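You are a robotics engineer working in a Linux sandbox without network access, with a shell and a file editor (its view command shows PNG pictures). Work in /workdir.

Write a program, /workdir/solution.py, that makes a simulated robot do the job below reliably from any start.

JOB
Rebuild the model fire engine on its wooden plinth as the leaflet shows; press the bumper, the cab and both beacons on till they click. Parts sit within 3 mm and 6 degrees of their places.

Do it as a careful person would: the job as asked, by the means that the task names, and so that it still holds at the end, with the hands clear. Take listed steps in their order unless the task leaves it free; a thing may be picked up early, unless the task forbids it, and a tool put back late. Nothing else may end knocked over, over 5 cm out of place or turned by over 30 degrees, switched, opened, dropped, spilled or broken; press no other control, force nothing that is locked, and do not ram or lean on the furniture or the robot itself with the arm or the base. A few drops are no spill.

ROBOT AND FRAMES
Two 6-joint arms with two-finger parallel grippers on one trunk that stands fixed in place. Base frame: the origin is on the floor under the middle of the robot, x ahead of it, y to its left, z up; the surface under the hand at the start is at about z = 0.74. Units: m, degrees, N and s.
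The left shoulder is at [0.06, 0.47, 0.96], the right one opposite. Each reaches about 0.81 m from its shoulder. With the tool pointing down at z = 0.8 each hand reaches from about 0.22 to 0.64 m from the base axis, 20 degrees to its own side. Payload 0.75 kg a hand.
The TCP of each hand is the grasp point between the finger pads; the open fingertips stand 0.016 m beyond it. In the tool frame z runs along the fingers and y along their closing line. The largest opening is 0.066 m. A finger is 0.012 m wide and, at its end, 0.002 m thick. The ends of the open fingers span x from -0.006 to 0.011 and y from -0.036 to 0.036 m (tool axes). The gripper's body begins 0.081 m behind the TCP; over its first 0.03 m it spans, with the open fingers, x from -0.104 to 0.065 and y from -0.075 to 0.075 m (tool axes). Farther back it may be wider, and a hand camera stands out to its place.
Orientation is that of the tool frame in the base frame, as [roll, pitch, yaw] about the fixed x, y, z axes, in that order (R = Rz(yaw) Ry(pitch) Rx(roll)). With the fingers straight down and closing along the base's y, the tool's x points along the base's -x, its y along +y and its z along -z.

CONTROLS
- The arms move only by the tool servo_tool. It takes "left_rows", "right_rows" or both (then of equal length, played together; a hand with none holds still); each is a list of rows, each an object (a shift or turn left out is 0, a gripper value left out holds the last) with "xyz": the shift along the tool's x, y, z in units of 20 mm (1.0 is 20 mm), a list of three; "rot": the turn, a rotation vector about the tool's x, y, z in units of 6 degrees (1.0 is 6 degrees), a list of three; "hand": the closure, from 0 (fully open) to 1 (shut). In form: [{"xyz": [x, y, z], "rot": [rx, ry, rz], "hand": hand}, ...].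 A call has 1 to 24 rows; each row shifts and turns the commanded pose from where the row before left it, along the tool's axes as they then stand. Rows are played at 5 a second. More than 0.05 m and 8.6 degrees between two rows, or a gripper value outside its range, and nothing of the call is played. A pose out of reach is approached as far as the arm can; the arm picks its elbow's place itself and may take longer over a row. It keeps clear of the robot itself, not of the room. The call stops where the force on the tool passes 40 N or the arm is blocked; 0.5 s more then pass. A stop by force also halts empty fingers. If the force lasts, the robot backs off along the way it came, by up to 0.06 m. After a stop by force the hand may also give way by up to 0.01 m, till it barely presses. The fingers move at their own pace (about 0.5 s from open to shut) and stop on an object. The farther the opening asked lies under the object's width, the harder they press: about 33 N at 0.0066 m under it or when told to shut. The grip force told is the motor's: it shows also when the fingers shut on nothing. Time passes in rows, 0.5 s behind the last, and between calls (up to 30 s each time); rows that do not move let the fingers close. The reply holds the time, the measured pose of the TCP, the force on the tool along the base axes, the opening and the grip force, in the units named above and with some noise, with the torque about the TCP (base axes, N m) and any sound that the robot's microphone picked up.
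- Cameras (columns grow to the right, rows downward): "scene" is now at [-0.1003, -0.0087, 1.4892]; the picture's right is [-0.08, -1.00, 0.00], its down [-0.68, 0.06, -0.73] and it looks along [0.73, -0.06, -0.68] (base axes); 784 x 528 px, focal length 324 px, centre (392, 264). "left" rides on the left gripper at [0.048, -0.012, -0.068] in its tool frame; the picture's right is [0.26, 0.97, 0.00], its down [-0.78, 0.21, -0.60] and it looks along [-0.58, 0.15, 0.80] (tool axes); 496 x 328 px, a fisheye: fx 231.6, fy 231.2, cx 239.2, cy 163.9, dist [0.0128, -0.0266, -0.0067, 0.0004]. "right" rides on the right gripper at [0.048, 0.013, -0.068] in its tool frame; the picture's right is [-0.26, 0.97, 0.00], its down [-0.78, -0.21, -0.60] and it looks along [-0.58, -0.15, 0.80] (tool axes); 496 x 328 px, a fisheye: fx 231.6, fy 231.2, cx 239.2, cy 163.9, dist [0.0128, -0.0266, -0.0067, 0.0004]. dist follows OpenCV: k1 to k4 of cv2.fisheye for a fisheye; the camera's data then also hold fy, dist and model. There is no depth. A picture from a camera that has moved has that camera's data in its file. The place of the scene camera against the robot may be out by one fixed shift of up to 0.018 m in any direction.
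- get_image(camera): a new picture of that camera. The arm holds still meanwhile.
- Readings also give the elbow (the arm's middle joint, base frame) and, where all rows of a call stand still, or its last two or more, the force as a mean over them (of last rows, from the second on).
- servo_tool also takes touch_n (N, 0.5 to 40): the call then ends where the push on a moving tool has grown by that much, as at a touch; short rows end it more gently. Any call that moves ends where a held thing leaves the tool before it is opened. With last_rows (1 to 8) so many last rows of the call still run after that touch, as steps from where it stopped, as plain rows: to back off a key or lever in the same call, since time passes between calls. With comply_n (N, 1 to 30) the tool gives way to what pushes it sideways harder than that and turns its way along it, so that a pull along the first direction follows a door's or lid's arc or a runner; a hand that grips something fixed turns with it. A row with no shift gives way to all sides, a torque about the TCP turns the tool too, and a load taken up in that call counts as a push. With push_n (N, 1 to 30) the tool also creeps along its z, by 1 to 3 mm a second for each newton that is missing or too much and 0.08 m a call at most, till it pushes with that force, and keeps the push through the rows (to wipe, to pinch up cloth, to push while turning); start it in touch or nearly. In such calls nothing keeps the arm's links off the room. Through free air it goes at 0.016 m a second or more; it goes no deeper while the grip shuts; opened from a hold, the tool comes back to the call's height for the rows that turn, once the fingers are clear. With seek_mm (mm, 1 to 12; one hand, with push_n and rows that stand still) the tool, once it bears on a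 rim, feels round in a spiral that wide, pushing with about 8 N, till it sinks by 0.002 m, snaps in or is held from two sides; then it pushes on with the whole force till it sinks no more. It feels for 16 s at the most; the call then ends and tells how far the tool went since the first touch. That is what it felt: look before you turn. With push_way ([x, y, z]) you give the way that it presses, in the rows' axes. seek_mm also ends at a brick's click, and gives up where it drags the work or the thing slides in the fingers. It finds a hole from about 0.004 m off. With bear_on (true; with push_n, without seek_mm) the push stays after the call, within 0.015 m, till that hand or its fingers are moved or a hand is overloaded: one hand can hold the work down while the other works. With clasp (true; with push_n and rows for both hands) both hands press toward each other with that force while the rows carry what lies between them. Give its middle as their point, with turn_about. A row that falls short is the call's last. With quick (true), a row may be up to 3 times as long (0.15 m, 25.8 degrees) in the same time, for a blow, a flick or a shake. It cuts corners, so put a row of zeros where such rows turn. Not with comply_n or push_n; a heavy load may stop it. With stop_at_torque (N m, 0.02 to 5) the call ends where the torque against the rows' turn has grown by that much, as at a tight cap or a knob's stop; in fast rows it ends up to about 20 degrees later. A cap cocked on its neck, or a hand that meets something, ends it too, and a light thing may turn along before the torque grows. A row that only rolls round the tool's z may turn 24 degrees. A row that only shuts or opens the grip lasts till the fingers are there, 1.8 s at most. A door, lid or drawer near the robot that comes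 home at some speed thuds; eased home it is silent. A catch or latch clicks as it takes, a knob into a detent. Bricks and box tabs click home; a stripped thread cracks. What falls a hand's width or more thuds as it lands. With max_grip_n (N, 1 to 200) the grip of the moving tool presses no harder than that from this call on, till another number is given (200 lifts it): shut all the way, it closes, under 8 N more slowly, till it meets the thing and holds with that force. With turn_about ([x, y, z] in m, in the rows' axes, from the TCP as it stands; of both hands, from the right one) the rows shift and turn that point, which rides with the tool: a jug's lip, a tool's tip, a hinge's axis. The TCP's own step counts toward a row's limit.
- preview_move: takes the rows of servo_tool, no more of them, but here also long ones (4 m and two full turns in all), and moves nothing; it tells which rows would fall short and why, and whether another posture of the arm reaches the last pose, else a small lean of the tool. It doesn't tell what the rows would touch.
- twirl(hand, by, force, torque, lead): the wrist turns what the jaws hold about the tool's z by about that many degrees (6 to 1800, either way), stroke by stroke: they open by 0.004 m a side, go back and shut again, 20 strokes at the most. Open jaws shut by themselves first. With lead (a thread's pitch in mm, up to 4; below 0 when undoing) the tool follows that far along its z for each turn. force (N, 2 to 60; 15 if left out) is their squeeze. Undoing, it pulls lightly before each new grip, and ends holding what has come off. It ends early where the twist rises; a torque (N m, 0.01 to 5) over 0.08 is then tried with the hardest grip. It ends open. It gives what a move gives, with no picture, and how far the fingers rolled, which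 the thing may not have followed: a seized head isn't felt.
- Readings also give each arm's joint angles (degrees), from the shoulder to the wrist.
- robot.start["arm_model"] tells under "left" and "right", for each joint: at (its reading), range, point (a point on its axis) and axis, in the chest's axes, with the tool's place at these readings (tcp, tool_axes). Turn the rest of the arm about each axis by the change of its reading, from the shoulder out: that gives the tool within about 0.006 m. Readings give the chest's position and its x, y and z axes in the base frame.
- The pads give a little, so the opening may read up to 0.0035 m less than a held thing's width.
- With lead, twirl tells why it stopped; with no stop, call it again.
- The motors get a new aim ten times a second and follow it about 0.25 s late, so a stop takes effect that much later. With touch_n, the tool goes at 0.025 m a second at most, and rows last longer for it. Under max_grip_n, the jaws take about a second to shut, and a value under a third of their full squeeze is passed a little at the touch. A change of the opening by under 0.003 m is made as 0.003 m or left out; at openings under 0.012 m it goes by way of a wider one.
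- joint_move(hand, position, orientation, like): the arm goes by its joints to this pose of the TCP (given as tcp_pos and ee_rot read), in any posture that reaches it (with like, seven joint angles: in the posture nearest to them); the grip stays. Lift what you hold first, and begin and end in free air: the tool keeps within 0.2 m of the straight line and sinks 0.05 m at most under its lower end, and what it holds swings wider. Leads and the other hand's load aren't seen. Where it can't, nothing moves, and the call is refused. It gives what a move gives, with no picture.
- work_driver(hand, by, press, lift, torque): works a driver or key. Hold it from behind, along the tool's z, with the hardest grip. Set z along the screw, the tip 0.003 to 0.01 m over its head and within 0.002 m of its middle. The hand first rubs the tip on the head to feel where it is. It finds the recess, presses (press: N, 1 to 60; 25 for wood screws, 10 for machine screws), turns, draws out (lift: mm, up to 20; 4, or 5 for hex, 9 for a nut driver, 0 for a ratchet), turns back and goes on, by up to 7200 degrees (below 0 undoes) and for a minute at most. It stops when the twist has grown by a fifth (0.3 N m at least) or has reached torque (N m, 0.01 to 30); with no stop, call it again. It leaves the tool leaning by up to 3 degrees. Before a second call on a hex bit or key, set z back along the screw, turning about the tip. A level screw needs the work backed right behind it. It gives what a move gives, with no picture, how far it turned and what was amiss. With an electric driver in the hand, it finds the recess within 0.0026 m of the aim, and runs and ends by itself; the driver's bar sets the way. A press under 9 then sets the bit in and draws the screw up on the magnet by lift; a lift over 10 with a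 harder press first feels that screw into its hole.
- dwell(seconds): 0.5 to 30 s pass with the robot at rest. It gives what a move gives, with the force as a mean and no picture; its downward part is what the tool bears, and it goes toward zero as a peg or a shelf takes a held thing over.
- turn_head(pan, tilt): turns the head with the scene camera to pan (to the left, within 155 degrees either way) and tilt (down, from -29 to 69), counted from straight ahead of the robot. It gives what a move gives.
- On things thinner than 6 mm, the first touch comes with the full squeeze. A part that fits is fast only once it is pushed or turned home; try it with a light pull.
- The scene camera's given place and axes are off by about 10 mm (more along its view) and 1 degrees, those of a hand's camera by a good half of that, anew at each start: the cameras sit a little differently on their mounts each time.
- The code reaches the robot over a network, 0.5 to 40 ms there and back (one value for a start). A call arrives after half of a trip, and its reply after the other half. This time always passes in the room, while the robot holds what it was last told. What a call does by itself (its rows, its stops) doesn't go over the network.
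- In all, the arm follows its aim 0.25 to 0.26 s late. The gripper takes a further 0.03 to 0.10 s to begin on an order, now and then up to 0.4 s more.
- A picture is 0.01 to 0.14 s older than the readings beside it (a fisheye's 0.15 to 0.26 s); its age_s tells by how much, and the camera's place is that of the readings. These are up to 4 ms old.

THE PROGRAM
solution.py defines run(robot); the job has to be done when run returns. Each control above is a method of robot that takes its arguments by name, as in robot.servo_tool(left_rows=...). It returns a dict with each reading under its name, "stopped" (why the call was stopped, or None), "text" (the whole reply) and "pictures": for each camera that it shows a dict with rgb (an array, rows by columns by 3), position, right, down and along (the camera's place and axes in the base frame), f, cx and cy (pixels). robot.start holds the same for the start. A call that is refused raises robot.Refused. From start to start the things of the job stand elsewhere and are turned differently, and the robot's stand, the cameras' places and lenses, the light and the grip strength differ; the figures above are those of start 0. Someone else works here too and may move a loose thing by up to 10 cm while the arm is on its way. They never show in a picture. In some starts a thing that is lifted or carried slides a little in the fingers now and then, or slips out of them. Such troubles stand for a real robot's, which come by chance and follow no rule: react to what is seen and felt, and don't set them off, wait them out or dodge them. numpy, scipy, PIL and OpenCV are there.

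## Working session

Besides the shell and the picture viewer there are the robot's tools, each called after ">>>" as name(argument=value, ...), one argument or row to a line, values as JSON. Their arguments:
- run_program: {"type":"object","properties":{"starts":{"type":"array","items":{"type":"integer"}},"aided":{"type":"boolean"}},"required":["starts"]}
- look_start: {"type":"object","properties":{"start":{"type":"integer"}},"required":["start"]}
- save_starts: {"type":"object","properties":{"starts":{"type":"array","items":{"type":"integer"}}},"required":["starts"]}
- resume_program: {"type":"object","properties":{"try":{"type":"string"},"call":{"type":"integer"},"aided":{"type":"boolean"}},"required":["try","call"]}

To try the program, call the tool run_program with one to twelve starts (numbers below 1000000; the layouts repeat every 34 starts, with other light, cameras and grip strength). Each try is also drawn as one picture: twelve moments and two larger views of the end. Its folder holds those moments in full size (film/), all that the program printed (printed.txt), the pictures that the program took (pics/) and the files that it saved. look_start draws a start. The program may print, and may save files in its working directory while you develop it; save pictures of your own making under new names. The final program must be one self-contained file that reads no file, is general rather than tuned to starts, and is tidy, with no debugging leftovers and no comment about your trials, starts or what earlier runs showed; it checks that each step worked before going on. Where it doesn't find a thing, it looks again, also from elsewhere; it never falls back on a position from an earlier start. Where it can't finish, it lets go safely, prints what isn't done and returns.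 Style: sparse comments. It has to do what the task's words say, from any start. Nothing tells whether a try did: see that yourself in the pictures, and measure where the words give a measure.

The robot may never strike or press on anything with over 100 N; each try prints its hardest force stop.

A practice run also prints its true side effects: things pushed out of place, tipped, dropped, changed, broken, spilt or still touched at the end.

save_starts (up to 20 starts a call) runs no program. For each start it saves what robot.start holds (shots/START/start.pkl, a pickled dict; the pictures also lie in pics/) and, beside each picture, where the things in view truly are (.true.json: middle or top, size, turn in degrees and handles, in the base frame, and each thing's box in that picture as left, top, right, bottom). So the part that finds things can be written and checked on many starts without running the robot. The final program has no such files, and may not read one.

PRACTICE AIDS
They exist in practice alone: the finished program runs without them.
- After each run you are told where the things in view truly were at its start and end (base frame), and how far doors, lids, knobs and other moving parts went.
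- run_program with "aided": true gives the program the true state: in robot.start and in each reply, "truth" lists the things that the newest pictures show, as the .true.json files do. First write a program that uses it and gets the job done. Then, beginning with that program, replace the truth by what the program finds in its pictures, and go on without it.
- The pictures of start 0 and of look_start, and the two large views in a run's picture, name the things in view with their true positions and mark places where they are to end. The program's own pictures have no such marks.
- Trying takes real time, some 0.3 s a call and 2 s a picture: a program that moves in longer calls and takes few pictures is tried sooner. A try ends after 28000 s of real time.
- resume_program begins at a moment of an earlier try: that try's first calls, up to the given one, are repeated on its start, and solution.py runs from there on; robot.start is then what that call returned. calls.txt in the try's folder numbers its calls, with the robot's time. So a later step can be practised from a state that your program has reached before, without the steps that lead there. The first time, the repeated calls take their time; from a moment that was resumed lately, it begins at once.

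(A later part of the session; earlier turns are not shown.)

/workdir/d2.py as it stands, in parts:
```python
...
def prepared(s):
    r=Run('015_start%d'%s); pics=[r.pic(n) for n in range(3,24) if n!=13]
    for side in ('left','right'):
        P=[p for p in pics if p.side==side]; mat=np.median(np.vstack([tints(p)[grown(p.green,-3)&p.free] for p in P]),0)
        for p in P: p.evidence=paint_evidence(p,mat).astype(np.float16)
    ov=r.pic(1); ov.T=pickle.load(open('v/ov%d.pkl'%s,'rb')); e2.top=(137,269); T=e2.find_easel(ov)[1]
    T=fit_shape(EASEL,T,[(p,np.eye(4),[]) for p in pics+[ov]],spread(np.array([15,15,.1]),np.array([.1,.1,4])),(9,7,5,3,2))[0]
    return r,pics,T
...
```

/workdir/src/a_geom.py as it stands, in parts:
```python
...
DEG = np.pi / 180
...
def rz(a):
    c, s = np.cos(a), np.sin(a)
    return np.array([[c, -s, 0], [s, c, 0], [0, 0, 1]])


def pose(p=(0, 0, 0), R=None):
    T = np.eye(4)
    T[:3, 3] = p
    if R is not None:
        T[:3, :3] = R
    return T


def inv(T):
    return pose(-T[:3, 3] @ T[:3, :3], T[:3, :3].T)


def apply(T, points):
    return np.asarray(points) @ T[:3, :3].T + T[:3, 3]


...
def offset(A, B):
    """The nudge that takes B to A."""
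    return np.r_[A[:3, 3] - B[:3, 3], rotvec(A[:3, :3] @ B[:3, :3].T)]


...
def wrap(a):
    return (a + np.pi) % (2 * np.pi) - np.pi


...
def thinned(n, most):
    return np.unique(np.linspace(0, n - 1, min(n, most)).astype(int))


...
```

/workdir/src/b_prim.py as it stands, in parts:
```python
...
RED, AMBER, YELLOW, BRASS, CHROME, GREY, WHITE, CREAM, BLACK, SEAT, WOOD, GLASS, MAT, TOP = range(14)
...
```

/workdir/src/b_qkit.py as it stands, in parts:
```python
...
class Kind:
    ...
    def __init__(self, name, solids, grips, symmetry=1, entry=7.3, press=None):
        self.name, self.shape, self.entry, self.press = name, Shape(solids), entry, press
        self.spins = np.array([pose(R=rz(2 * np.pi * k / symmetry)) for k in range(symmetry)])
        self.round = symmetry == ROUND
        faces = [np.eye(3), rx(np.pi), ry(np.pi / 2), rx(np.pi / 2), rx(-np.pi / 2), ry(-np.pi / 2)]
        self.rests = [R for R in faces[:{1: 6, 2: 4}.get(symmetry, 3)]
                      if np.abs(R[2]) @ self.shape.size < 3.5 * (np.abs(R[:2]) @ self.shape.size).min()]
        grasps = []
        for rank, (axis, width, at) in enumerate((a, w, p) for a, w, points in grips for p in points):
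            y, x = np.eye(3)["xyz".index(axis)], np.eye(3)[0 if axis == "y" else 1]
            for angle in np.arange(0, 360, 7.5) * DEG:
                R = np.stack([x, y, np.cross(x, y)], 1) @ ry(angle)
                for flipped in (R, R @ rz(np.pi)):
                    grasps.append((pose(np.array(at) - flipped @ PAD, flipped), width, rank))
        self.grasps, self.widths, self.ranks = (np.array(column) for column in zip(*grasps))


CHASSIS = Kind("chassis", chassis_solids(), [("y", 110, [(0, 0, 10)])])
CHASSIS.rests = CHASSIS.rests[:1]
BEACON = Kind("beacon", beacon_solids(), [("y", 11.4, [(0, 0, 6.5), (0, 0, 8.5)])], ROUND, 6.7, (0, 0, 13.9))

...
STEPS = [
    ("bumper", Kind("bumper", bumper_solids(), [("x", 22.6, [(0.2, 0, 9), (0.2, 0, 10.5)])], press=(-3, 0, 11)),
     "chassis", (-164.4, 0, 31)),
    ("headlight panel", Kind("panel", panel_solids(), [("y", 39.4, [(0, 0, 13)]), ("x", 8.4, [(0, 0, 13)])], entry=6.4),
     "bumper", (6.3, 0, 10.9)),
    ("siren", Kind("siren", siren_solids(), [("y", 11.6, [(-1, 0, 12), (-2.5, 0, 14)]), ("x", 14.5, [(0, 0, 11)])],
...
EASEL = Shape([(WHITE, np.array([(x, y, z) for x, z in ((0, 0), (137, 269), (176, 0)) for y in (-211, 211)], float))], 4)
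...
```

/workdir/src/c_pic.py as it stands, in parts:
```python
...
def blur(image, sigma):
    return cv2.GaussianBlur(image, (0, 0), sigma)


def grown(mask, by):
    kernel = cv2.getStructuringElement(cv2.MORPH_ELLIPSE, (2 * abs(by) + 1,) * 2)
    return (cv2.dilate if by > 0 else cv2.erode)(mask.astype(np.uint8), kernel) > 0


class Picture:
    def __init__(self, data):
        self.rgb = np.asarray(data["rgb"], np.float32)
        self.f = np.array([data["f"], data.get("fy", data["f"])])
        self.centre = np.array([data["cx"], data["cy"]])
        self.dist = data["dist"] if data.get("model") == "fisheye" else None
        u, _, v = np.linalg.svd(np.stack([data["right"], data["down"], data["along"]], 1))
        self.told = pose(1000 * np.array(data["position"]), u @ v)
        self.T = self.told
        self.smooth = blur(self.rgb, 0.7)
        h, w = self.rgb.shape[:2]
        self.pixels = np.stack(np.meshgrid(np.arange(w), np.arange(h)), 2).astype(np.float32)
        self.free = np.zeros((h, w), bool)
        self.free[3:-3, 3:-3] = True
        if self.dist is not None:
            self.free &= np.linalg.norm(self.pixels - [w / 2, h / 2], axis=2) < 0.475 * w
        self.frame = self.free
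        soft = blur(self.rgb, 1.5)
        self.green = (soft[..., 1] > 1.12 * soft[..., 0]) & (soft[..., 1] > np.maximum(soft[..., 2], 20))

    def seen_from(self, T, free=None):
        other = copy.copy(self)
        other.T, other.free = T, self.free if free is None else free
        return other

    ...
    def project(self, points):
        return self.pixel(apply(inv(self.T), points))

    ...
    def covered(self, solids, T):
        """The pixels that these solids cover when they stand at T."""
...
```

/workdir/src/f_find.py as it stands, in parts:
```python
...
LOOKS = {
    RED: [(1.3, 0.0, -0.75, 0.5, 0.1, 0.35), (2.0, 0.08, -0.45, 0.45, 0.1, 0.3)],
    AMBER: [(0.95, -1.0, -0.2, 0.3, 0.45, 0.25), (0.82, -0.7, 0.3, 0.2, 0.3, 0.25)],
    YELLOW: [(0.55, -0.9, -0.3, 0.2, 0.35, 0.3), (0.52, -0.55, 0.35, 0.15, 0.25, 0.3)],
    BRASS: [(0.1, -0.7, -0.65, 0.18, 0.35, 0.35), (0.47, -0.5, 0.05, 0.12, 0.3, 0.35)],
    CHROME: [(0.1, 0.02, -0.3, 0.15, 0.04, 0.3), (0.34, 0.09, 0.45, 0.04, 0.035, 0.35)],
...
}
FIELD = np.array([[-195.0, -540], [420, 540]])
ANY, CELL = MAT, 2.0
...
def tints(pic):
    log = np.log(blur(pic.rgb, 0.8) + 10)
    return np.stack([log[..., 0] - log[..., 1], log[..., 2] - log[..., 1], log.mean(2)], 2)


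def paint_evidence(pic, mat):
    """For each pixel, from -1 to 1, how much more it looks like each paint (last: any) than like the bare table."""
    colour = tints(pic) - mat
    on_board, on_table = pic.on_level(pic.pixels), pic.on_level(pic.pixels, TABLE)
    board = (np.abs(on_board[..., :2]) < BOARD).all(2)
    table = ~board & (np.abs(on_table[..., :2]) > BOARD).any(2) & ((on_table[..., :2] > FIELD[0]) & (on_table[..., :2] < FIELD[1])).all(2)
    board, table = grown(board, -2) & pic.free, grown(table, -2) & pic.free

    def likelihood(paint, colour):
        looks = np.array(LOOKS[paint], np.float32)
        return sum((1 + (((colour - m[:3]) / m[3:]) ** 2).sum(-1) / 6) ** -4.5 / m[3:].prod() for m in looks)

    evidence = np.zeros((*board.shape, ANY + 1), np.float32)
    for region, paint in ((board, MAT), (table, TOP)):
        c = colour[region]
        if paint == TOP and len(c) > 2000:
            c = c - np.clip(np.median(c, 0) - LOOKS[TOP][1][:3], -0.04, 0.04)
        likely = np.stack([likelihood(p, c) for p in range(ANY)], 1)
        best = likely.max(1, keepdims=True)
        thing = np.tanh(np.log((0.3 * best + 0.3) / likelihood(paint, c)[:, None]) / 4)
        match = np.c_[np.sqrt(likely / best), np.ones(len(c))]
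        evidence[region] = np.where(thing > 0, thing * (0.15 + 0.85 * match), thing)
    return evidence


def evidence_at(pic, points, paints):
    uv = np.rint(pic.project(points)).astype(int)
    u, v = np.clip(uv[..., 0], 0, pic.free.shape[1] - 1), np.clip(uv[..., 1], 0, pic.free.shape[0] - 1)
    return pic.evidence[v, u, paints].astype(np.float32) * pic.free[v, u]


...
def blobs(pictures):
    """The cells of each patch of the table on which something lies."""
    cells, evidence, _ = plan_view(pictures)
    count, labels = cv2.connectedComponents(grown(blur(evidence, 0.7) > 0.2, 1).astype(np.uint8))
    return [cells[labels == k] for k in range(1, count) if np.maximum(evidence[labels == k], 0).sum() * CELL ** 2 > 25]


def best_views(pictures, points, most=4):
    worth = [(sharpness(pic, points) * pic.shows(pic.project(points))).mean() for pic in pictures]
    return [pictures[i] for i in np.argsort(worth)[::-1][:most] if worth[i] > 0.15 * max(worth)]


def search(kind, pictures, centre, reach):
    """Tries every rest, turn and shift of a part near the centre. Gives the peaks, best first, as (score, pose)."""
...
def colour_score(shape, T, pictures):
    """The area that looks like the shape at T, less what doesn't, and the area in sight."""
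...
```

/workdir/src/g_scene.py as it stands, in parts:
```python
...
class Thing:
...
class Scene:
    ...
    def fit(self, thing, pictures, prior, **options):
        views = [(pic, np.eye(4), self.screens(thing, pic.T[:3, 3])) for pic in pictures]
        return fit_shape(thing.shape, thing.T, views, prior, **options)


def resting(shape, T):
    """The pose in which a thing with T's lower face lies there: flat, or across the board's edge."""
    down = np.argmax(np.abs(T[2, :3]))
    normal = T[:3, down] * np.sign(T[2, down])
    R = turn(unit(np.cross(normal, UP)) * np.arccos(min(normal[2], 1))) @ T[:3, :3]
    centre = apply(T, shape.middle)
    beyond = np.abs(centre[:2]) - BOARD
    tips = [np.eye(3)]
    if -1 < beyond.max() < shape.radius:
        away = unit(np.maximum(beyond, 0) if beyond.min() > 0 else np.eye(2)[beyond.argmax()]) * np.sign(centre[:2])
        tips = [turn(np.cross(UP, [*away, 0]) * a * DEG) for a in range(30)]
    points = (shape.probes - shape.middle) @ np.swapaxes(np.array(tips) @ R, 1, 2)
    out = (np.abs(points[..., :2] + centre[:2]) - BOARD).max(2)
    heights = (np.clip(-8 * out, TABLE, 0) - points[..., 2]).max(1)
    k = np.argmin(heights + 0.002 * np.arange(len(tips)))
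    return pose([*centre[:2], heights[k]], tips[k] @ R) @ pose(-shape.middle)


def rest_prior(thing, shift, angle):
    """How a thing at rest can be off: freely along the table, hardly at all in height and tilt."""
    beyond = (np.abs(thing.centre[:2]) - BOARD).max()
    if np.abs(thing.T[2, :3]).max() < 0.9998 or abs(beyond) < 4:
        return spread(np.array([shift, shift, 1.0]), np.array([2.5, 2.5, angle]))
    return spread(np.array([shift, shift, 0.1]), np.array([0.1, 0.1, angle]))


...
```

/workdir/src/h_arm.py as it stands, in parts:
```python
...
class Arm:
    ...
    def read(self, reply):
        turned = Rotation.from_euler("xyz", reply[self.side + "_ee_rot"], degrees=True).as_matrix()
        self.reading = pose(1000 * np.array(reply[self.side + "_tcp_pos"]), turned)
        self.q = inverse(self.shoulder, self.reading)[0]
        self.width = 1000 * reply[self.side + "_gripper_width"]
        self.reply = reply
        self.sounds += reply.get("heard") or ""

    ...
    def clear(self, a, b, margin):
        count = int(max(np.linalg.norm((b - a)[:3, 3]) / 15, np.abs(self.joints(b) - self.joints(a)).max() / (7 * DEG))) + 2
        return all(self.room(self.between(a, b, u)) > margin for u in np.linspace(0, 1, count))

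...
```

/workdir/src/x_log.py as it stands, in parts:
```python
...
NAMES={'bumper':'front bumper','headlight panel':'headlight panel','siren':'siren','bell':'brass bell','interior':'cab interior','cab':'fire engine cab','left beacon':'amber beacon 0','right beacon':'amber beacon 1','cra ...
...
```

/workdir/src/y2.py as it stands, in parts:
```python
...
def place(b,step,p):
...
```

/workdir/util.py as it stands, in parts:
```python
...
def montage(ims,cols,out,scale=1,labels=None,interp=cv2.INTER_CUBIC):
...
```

View /workdir/v/a.png

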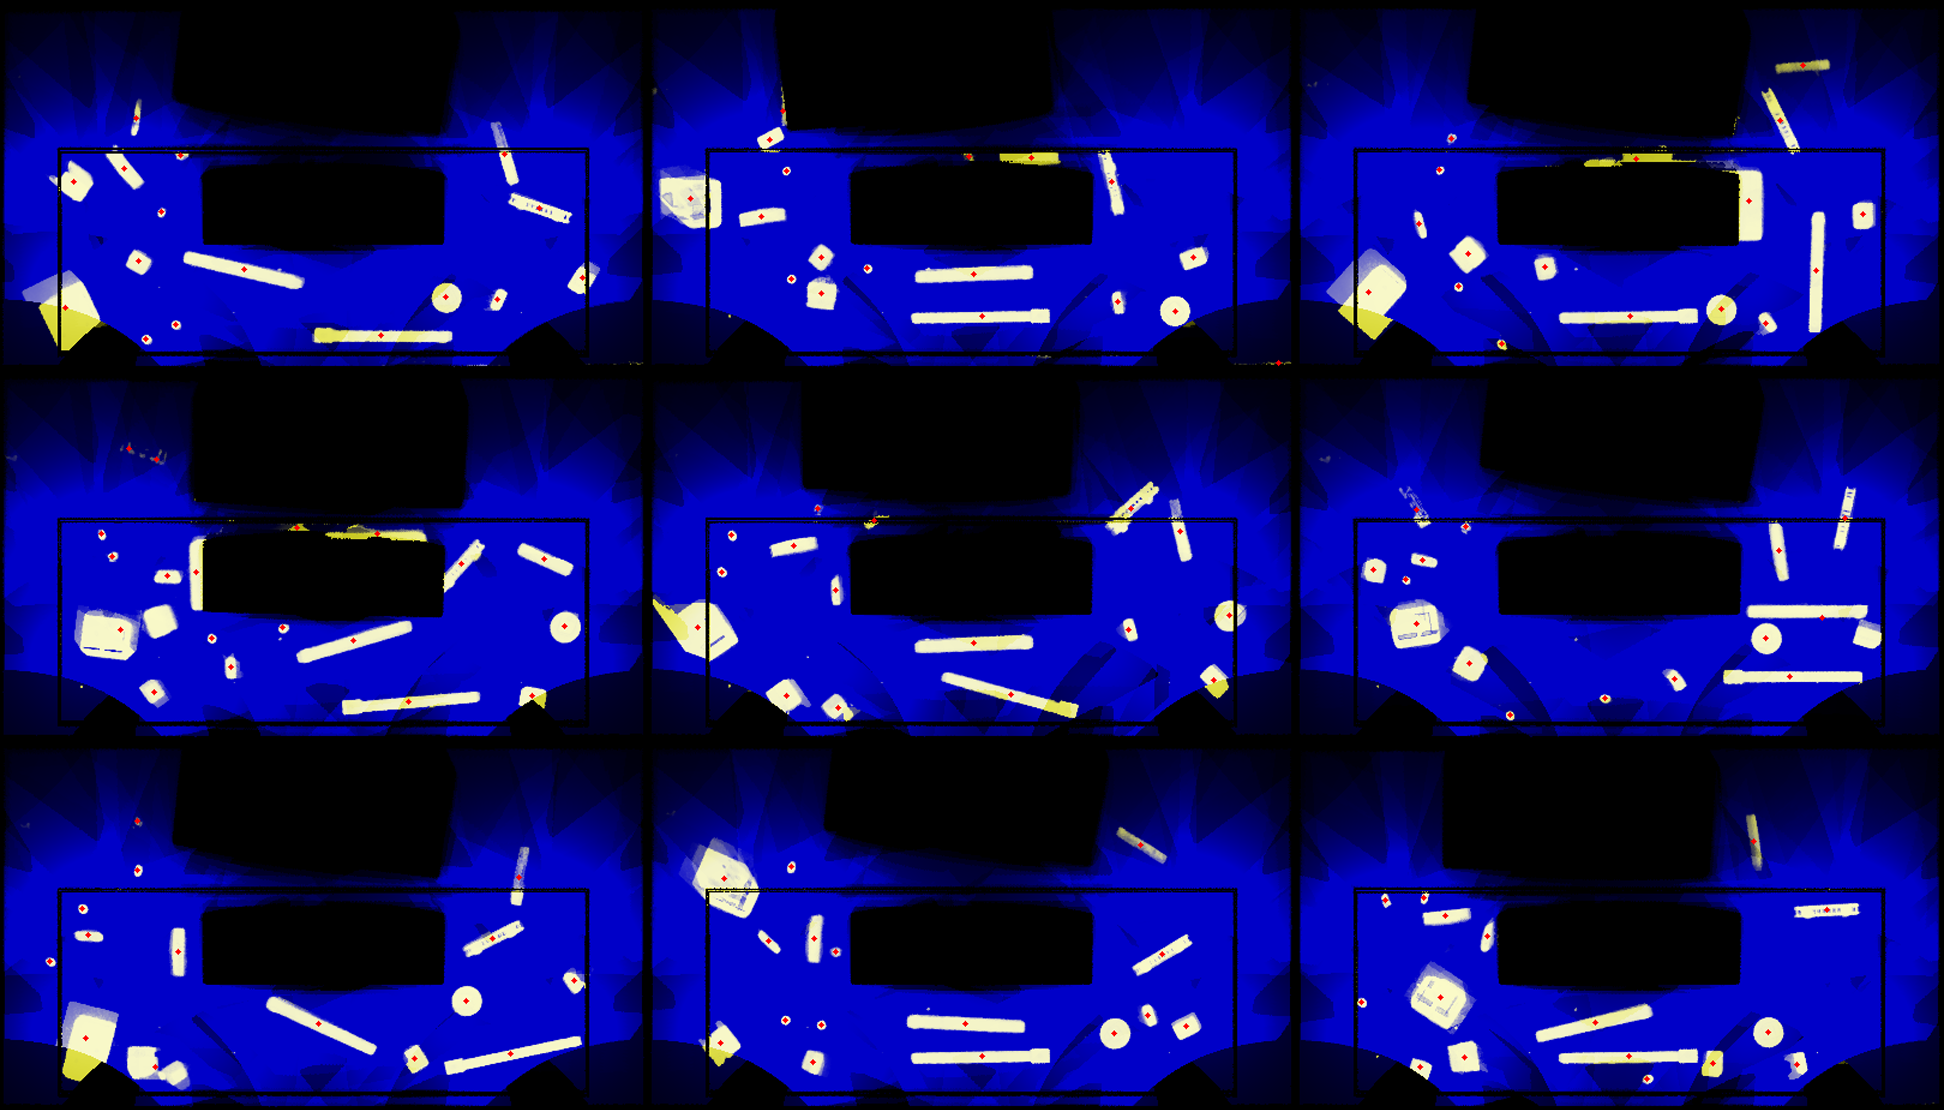

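```bash
cd /workdir; cat > d3.py <<'E'
from d2 import *
ims=[]
for s,name in ((5,'bumper'),(14,'bumper'),(21,'siren'),(22,'locker'),(9,'bell'),(3,'locker'),(4,'bumper')):
    r,pics,TE=prepared(s); t=r.extra['truth'][NAMES[name]]
    c=r.extra['parts'][name][:3,3]+[0,0,6]
    if s==5: c=np.array([290,305,0.])
    if s==4: c=np.array([160,-60,0.])
    for p in best_views(pics,c[None],3):
        u,v=p.project(c); f=lambda im:cv2.resize(cv2.getRectSubPix(im.astype(np.float32),(100,70),(float(u),float(v))),None,fx=3.2,fy=3.2,interpolation=cv2.INTER_CUBIC).clip(0,255).astype(np.uint8)
        a=p.evidence[...,ANY].astype(np.float32); ims+= [f(p.rgb),f(np.stack([np.maximum(a,0)*255,np.maximum(a,0)*255,np.maximum(-a,0)*160],2))]
    while len(ims)%6: ims.append(ims[-1]*0)
montage(ims,6,'v/a.png')
E
python3 d3.py
```

```text
(no output)
```

View /workdir/v/a.png

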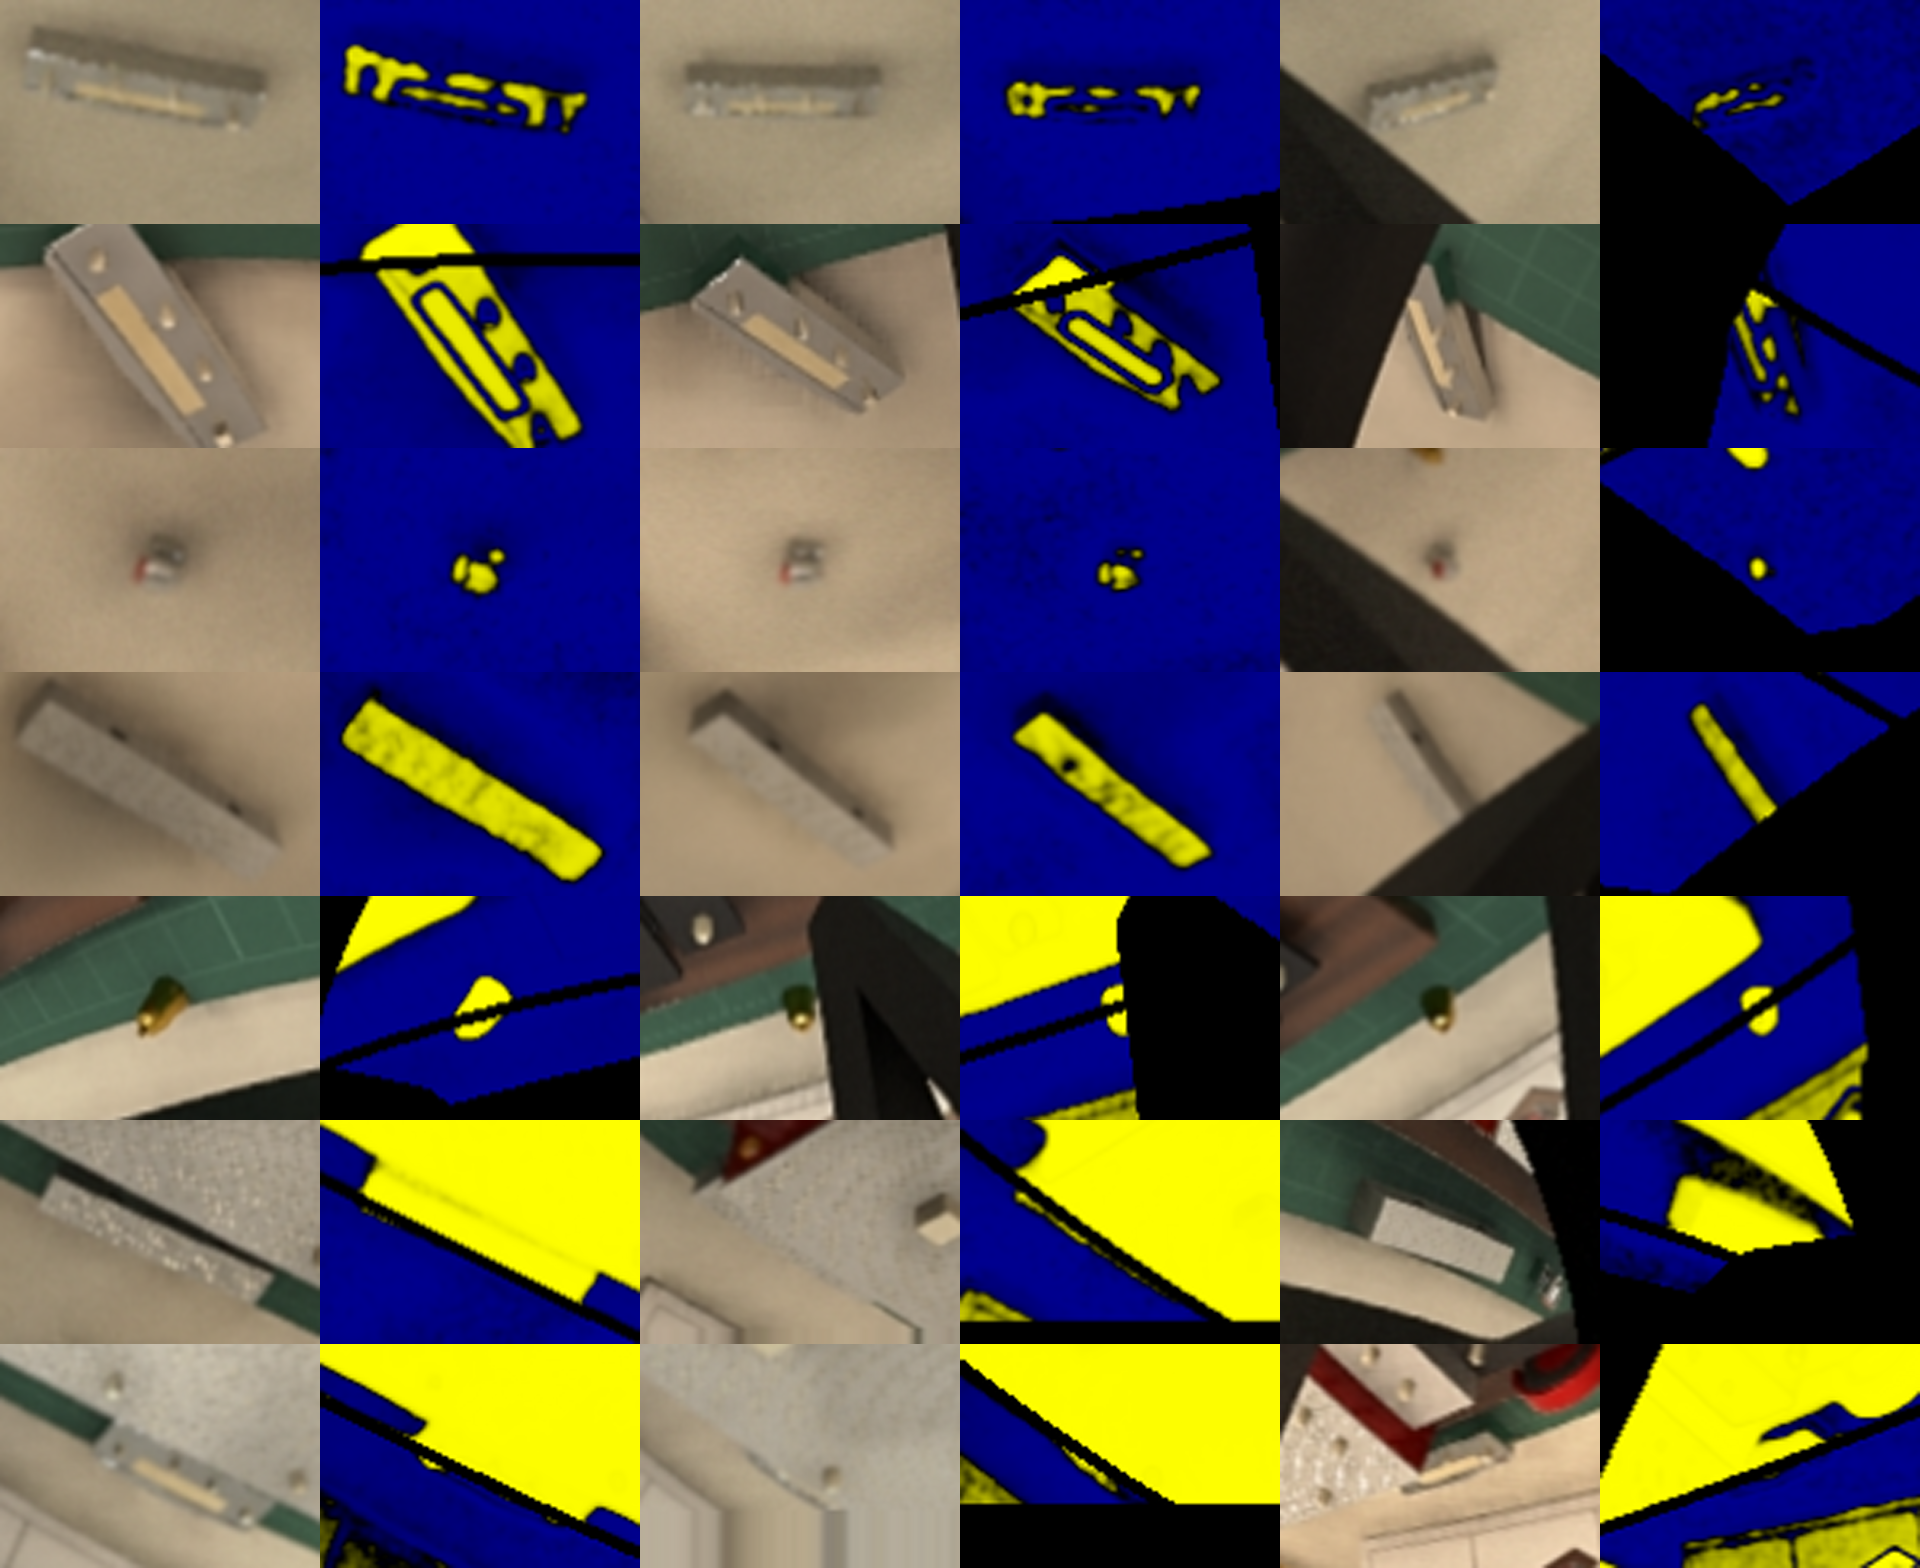

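```bash
cd /workdir; python3 - <<'E'
s=open('src/f_find.py').read()
old=s[s.index("    evidence = np.zeros((*board.shape"):s.index("def evidence_at")]
new='''    def smoothed(image, sigma):
        return blur(image * table[..., None], sigma) / (blur(table.astype(np.float32), sigma)[..., None] + 1e-6)

    evidence = np.zeros((*board.shape, ANY + 1), np.float16)
    for region, paint in ((board, MAT), (table, TOP)):
        c, detail = colour[region], 0.0
        if paint == TOP and len(c) > 2000:
            c = c - np.clip(np.median(c, 0) - LOOKS[TOP][1][:3], -0.04, 0.04)
            detail = smoothed(np.abs(smoothed(colour, 0.6) - smoothed(colour, 3)), 1.2)[region]
            detail = np.linalg.norm(detail / (np.median(detail, 0) + [0.001, 0.001, 0.004]), axis=1, keepdims=True)
            detail = np.clip(3 * (detail - 2.5), 0, 8)
        likely = np.stack([likelihood(p, c) for p in range(ANY)], 1)
        best = likely.max(1, keepdims=True)
        thing = np.tanh((np.log((0.3 * best + 0.3) / likelihood(paint, c)[:, None]) + detail) / 4)
        match = np.c_[np.sqrt(likely / best), np.ones(len(c))]
        evidence[region] = np.where(thing > 0, thing * (0.15 + 0.85 * match), thing)
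    return evidence


'''
s=s.replace(old,new).replace("colour = tints(pic) - mat\n","colour = (tints(pic) - mat).astype(np.float32)\n")
open('src/f_find.py','w').write(s)
E
python3 d3.py; cp v/a.png v/b.png; python3 d2.py 1 3 4 5 9 14 21 22 28
```

```text
1 22 1.2045609951019287
3 32 0.6876516342163086
4 22 0.7832295894622803
5 28 1.293367862701416
9 24 0.7295358180999756
14 19 0.7648322582244873
21 27 0.830812931060791
22 26 0.6680967807769775
28 23 1.2006213665008545
```

View /workdir/v/a.png

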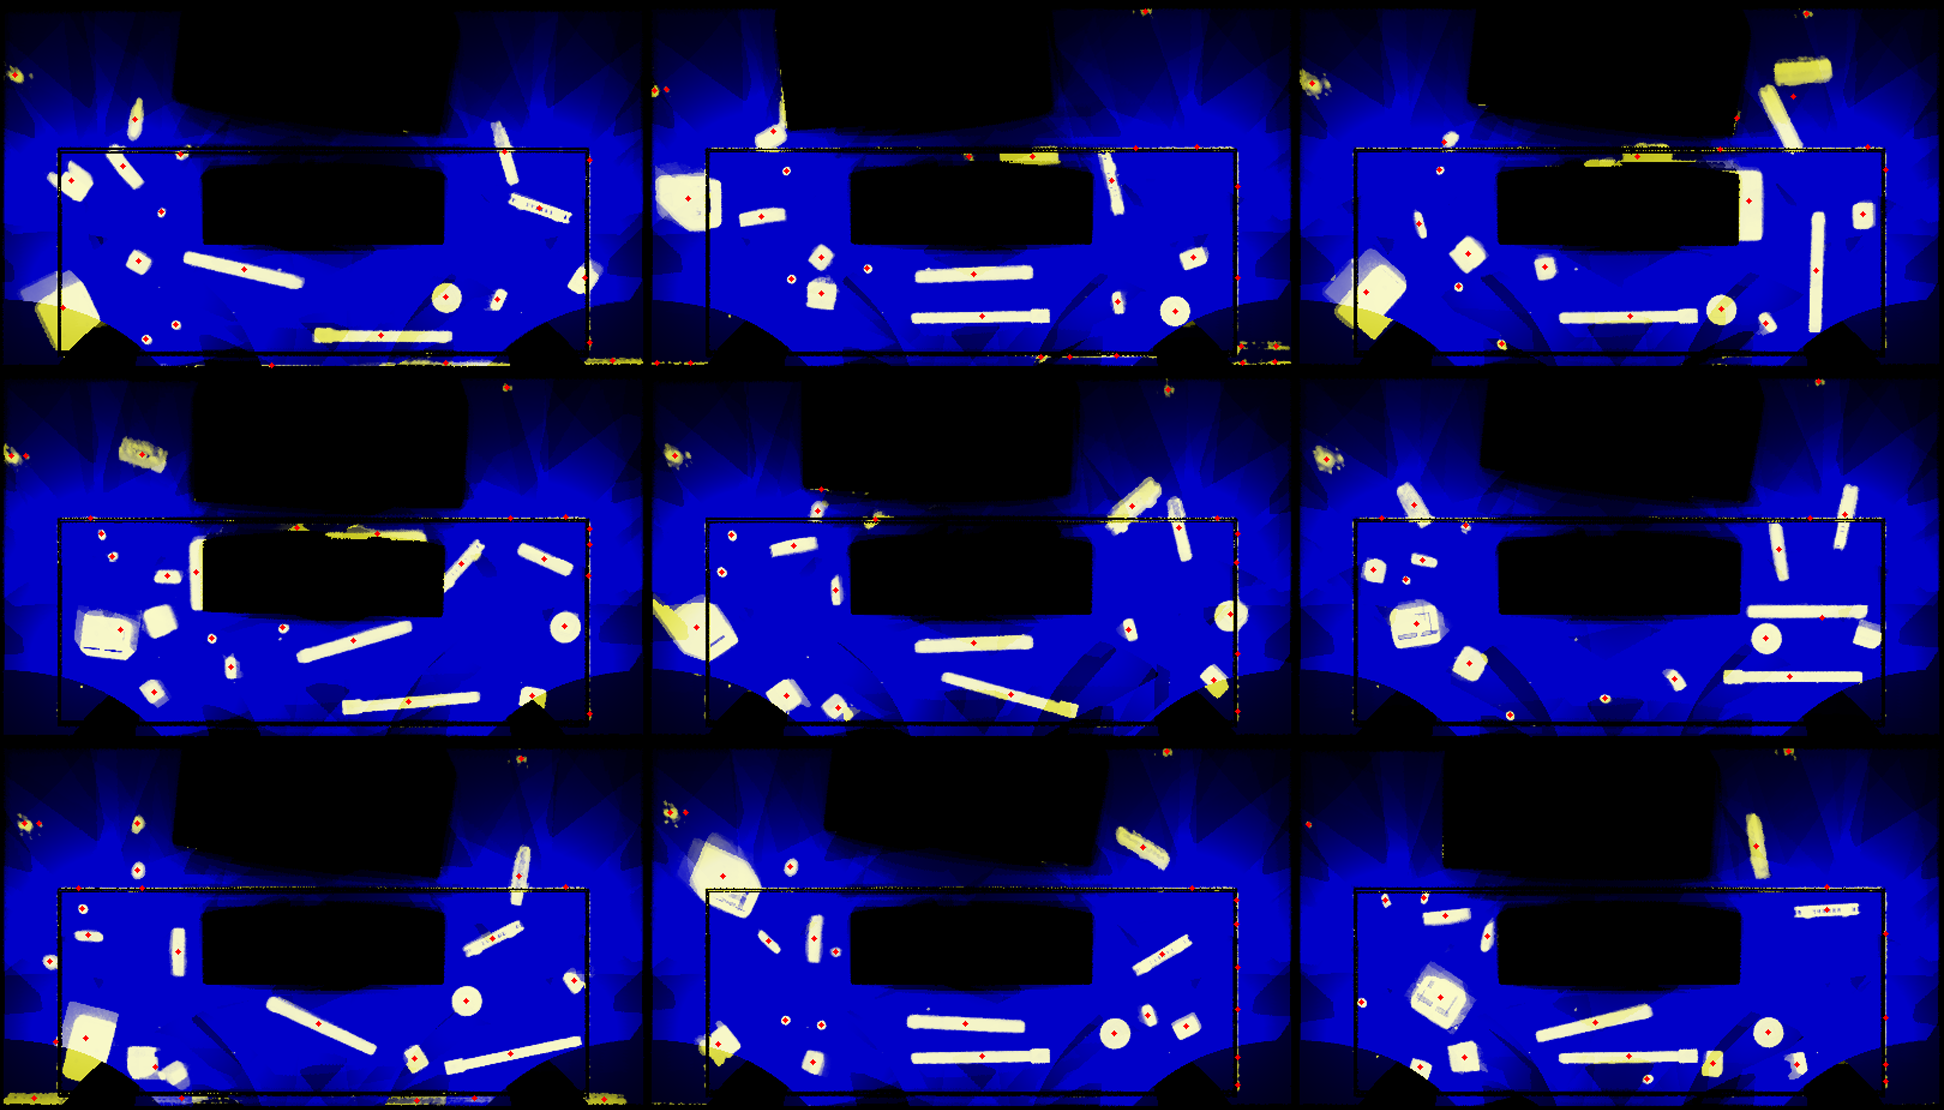

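```bash
cd /workdir; python3 - <<'E'
s=open('src/f_find.py').read()
s=s.replace("FIELD = np.array([[-195.0, -540], [420, 540]])","FIELD = np.array([[-184.0, -530], [400, 530]])")
s=s.replace('''    def smoothed(image, sigma):
        return blur(image * table[..., None], sigma) / (blur(table.astype(np.float32), sigma)[..., None] + 1e-6)
''','''    inner = grown(table, -2).astype(np.float32)

    def smoothed(image, sigma):
        return blur(image * inner[..., None], sigma) / (blur(inner, sigma)[..., None] + 1e-6)
''')
s=s.replace("detail = np.clip(3 * (detail - 2.5), 0, 8)","detail = np.clip(3 * (detail - 2.5), 0, 8) * inner[region, None]")
open('src/f_find.py','w').write(s)
s=open('src/g_scene.py').read()
s=s.replace('''

def resting(''','''
    def unexplained(self, pic, skip=()):
        """The picture without the things that are known."""
        free = pic.free
        for thing in self.things[1:]:
            if thing not in skip:
                free = free & ~grown(pic.covered(thing.shape.solids, thing.T), 4 if thing.kind else 9)
        return pic.seen_from(pic.T, free)

    def rank(self, thing, peaks, views):
        """Fits a loose thing from each of these poses and keeps the best. Its lead tells how sure that is."""
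        kind, fits, pictures = thing.kind, [], [view.whole for view in views]
        for T in peaks:
            for reaches in ((5, 3), (3, 2)):
                thing.T = resting(thing.shape, T)
                T, _, share = self.fit(thing, pictures, rest_prior(thing, 3, 6), reaches=reaches)
            score, area = colour_score(thing.shape, T, views)
            fits.append((score, area, share, T))
        areas = max(max(fit[1] for fit in fits), 1)
        fits = sorted(((score / areas + share, score / max(area, 1), share, T) for score, area, share, T in fits), key=lambda fit: -fit[0])
        merit, thing.colour, thing.share, thing.T = fits[0]
        thing.lead = merit - max((fit[0] for fit in fits if kind.differ(fit[3], thing.T)), default=0)
        thing.pictures, thing.fits = pictures, fits

    def detect(self, kinds, pictures):
        """Finds parts of these kinds among what lies unexplained in the pictures, and adds them."""
        kinds, found, searched = list(kinds), [], {}
        views = [self.unexplained(pic) for pic in pictures]
        while kinds:
            claims = []
            for cells in blobs(views):
                centre, size, _ = cv2.minAreaRect(cells[:, :2].astype(np.float32))
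                near = best_views(views, cells[thinned(len(cells), 50)], 6 if CHASSIS in kinds else 4)
                for kind in set(kinds):
                    key, length = (kind, *np.rint(np.r_[centre, size] / 3)), kind.shape.size.max()
                    if 0.3 * max(size) < length < 2.2 * max(size) + 10:
                        if key not in searched:
                            searched[key] = search(kind, near, np.array(centre), min(8 + abs(max(size) - length) / 2, 60))
                        if searched[key] and searched[key][0][0] > 10:
                            claims.append((searched[key], key, near))
            taken = []
            for peaks, (kind, *place), near in sorted(claims, key=lambda claim: -claim[0][0][0]):
                if kind in kinds and place not in taken:
                    thing = Thing(kind.shape, None, kind)
                    self.rank(thing, [T for score, T in peaks[:8] if score > 0.6 * peaks[0][0]], near)
                    thing.score = peaks[0][0]
                    if thing.colour < 0.15 or thing.share < 0.4:
                        print('  reject', kind.name, thing.centre, thing.score, thing.colour, thing.share)
                        peaks.clear()
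                        continue
                    self.things.append(thing)
                    found.append(thing)
                    kinds.remove(kind)
                    taken.append(place)
                    for view in views:
                        view.free = view.free & ~grown(view.covered(thing.shape.solids, thing.T), 4)
                    if np.ptp(thing.shape.corners, axis=0).max() < 3 * max(place[2:]) - 15:
                        break
            if not taken:
                break
        return found


def resting(''',1)
open('src/g_scene.py','w').write(s)
s=open('src/c_pic.py').read()
s=s.replace("        self.frame = self.free\n","        self.frame, self.whole = self.free, self\n")
open('src/c_pic.py','w').write(s)
s=open('src/b_qkit.py').read()
s=s.replace('''for column in zip(*grasps))
''','''for column in zip(*grasps))

    def differ(self, A, B):
        """Whether two poses are more than a small error apart."""
        return min(np.linalg.norm(offset(A @ spin, B)[3:]) for spin in self.spins) > 25 * DEG
''')
open('src/b_qkit.py','w').write(s)
E
cat > d4.py <<'E'
from d2 import *
def compare(found,tr,verbose=True):
    ch=[t for t in found if t.kind is CHASSIS][0]; c=tr['fire engine chassis']
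    W=ch.T@inv(pose([*np.array(c['centre'][:2])*1000,0],rz(c['yaw']*DEG))); kn={k.name:n for n,k,*_ in STEPS}; bad=0
    for t in found:
        if t.kind is CHASSIS: print('  chassis',t.T[:2,3],'col %.2f share %.2f lead %.2f'%(t.colour,t.share,t.lead)); continue
        cand=[v for k,v in tr.items() if k.startswith(NAMES[kn[t.kind.name]][:-2])]
        if not cand: print('  ',t.kind.name,'no truth',t.centre); continue
        d,v=min(((np.linalg.norm((apply(W,np.array(v['centre'])*1000)-t.centre)[:2]),v) for v in cand),key=lambda p:p[0])
        a=min(abs(wrap(np.arctan2((t.T@s)[1,0],(t.T@s)[0,0])-np.arctan2(W[1,0],W[0,0])-v['yaw']*DEG)) for s in t.kind.spins)/DEG
        tilt=np.arccos(t.T[2,2])/DEG; wrong=d>4 or abs(tilt-v['tilt'])>10 or (a>10 and tilt<45); bad+=wrong
        if verbose or wrong or t.lead<.06: print('  %-12s d %.1f yaw %5.1f tilt %3.0f/%3.0f score %6.0f col %.2f share %.2f lead %.2f %s'%(t.kind.name,d,a,tilt,v['tilt'],t.score,t.colour,t.share,t.lead,'WRONG' if wrong else ''),t.centre.round())
    return bad
if __name__=='__main__':
  for s in map(int,sys.argv[2:]):
    r,pics,TE=prepared(s); sc=Scene(); sc.things.append(Thing(EASEL,TE)); t0=time.time()
    f=sc.detect([CHASSIS],pics); t1=time.time(); f+=sc.detect([st[1] for st in STEPS],pics)
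    print(s,len(f),'time %.1f %.1f'%(t1-t0,time.time()-t1),'missing',{st[1].name for st in STEPS}-{t.kind.name for t in f}); compare(f,r.extra['truth'],int(sys.argv[1]))
E
python3 d4.py 1 1 4
```

```text
  reject chassis [77.47 -0.1  35.9 ] 20984.242699263683 0.7391493819406814 0.38267063618467745
  reject chassis [-69.25 144.75  35.9 ] 6402.165747157512 0.06730521050946582 0.1947052593050205
1 16 time 3.2 32.5 missing set()Traceback (most recent call last):
  File "/workdir/d4.py", line 18, in <module>
    print(s,len(f),'time %.1f %.1f'%(t1-t0,time.time()-t1),'missing',{st[1].name for st in STEPS}-{t.kind.name for t in f}); compare(f,r.extra['truth'],int(sys.argv[1]))
                                                                                                                             ~~~~~~~^^^^^^^^^^^^^^^^^^^^^^^^^^^^^^^^^^^^^
  File "/workdir/d4.py", line 3, in compare
    ch=[t for t in found if t.kind is CHASSIS][0]; c=tr['fire engine chassis']
       ~~~~~~~~~~~~~~~~~~~~~~~~~~~~~~~~~~~~~~~^^^
IndexError: list index out of range
```

```bash
cd /workdir; python3 - <<'E'
s=open('src/g_scene.py').read()
s=s.replace("for reaches in ((5, 3), (3, 2)):","for reaches in ((12, 9, 6, 4) if thing.shape.radius > 50 else (5, 3), (3, 2)):")
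open('src/g_scene.py','w').write(s)
E
(python3 d4.py 1 1 > v/o1.txt &) ; python3 -m cProfile -s tottime d4.py 1 4 | head -48; cat v/o1.txt
```

```text
4 17 time 3.9 31.6 missing set()
  chassis [ 76.33 -41.26] col 0.82 share 0.64 lead 0.59
  cab          d 3.6 yaw   0.4 tilt   0/  0 score  13531 col 0.94 share 0.66 lead 0.26  [-66. 399.  30.]
  main boom    d 1.9 yaw   0.2 tilt   0/  0 score   6929 col 0.67 share 0.61 lead 0.05  [ -33. -330.   11.]
  interior     d 1.8 yaw   0.1 tilt   0/  0 score   5883 col 0.92 share 0.77 lead 0.77  [ -5. 253.  17.]
  basket boom  d 1.3 yaw   0.1 tilt   0/  0 score   3111 col 0.79 share 0.85 lead 0.05  [-109.  -15.    6.]
  cover        d 1.2 yaw   0.4 tilt   0/  0 score   2625 col 0.93 share 0.65 lead 0.01  [-28. 125.  13.]
  turret       d 1.9 yaw   0.4 tilt   0/  0 score   2312 col 0.89 share 0.78 lead 1.67  [ -97. -170.   17.]
  basket       d 1.6 yaw   1.0 tilt   0/  0 score   2041 col 0.75 share 0.70 lead 0.05  [  59. -404.   13.]
  locker       d 2.1 yaw   0.3 tilt   0/  0 score   1637 col 0.80 share 0.68 lead 0.03  [ 299. -307.   -1.]
  cradle       d 2.2 yaw   1.6 tilt   0/  0 score   1536 col 0.83 share 0.65 lead 0.14  [-118. -246.   19.]
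  panel        d 2.5 yaw   0.7 tilt   0/  0 score   1111 col 0.74 share 0.75 lead 0.13  [ 45. 332.  10.]
  ladder       d 0.9 yaw   0.6 tilt   0/  0 score    934 col 0.76 share 0.60 lead 0.39  [ 215. -271.   -1.]
  siren        d 2.7 yaw   0.7 tilt  90/ 90 score    427 col 0.67 share 0.65 lead 0.16  [188. 281.  -2.]
  bell         d 3.0 yaw   7.1 tilt   0/  0 score    419 col 0.90 share 0.75 lead 0.47  [136. 299.   8.]
  beacon       d 2.4 yaw   2.4 tilt   0/  0 score    198 col 0.83 share 0.59 lead 0.22  [-58. 268.   7.]
  bumper       d 0.9 yaw   1.4 tilt   0/  0 score    141 col 0.43 share 0.69 lead 0.12  [159. -51.   9.]
  beacon       d 2.0 yaw   1.8 tilt   0/  0 score     83 col 0.68 share 0.80 lead 0.22  [-154.  196.    7.]
         11556604 function calls (11540311 primitive calls) in 46.587 seconds

   Ordered by: internal time

   ncalls  tottime  percall  cumtime  percall filename:lineno(function)
      189    9.715    0.051   25.876    0.137 f_find.py:105(search)
   389454    5.838    0.000    5.838    0.000 {method 'reduce' of 'numpy.ufunc' objects}
   250554    2.769    0.000    2.820    0.000 a_geom.py:47(apply)
     8351    2.661    0.000    2.955    0.000 c_pic.py:58(pixel)
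     6301    1.851    0.000    3.058    0.000 a_geom.py:161(cast)
   111403    1.259    0.000    6.111    0.000 a_geom.py:183(aspect)
    43690    1.231    0.000    1.825    0.000 _index_tricks_impl.py:344(__getitem__)
     1085    1.229    0.001    3.822    0.004 f_find.py:68(evidence_at)
   136280    1.081    0.000    1.560    0.000 _methods.py:98(_clip)
   146529    1.025    0.000    2.566    0.000 _linalg.py:2623(norm)
       20    0.845    0.042    4.853    0.243 f_find.py:35(paint_evidence)
     1560    0.819    0.001    1.615    0.001 f_find.py:45(<genexpr>)
   227141    0.686    0.000    0.946    0.000 _twodim_base_impl.py:176(eye)
   126390    0.672    0.000    2.174    0.000 a_geom.py:77(unit)
   121903    0.656    0.000    1.482    0.000 a_geom.py:43(inv)
     1508    0.560    0.000    2.413    0.002 e_fit.py:8(edge_hits)
     8564    0.553    0.000    0.553    0.000 c_pic.py:54(bend)
   175018    0.547    0.000    0.547    0.000 {method 'astype' of 'numpy.ndarray' objects}
     4541    0.492    0.000    0.492    0.000 {remap}
   220673    0.487    0.000    1.406    0.000 a_geom.py:35(pose)
       40    0.483    0.012    1.124    0.028 c_pic.py:67(ray)
        1    0.425    0.425    2.271    2.271 e2.py:7(find_easel)
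   581590    0.424    0.000    0.424    0.000 {built-in method numpy.array}
   251937    0.368    0.000    0.368    0.000 getlimits.py:698(__init__)
      211    0.349    0.002    0.349    0.002 {GaussianBlur}
  reject chassis [76.62  0.07 35.9 ] 20984.242699263683 0.7527468610213053 0.38279191218348063
  reject chassis [-66.96 144.88  35.9 ] 6402.165747157512 0.08170413833729057 0.2131503164710889
1 16 time 4.1 31.7 missing set()Traceback (most recent call last):
  File "/workdir/d4.py", line 18, in <module>
    print(s,len(f),'time %.1f %.1f'%(t1-t0,time.time()-t1),'missing',{st[1].name for st in STEPS}-{t.kind.name for t in f}); compare(f,r.extra['truth'],int(sys.argv[1]))
                                                                                                                             ~~~~~~~^^^^^^^^^^^^^^^^^^^^^^^^^^^^^^^^^^^^^
  File "/workdir/d4.py", line 3, in compare
    ch=[t for t in found if t.kind is CHASSIS][0]; c=tr['fire engine chassis']
       ~~~~~~~~~~~~~~~~~~~~~~~~~~~~~~~~~~~~~~~^^^
IndexError: list index out of range
```

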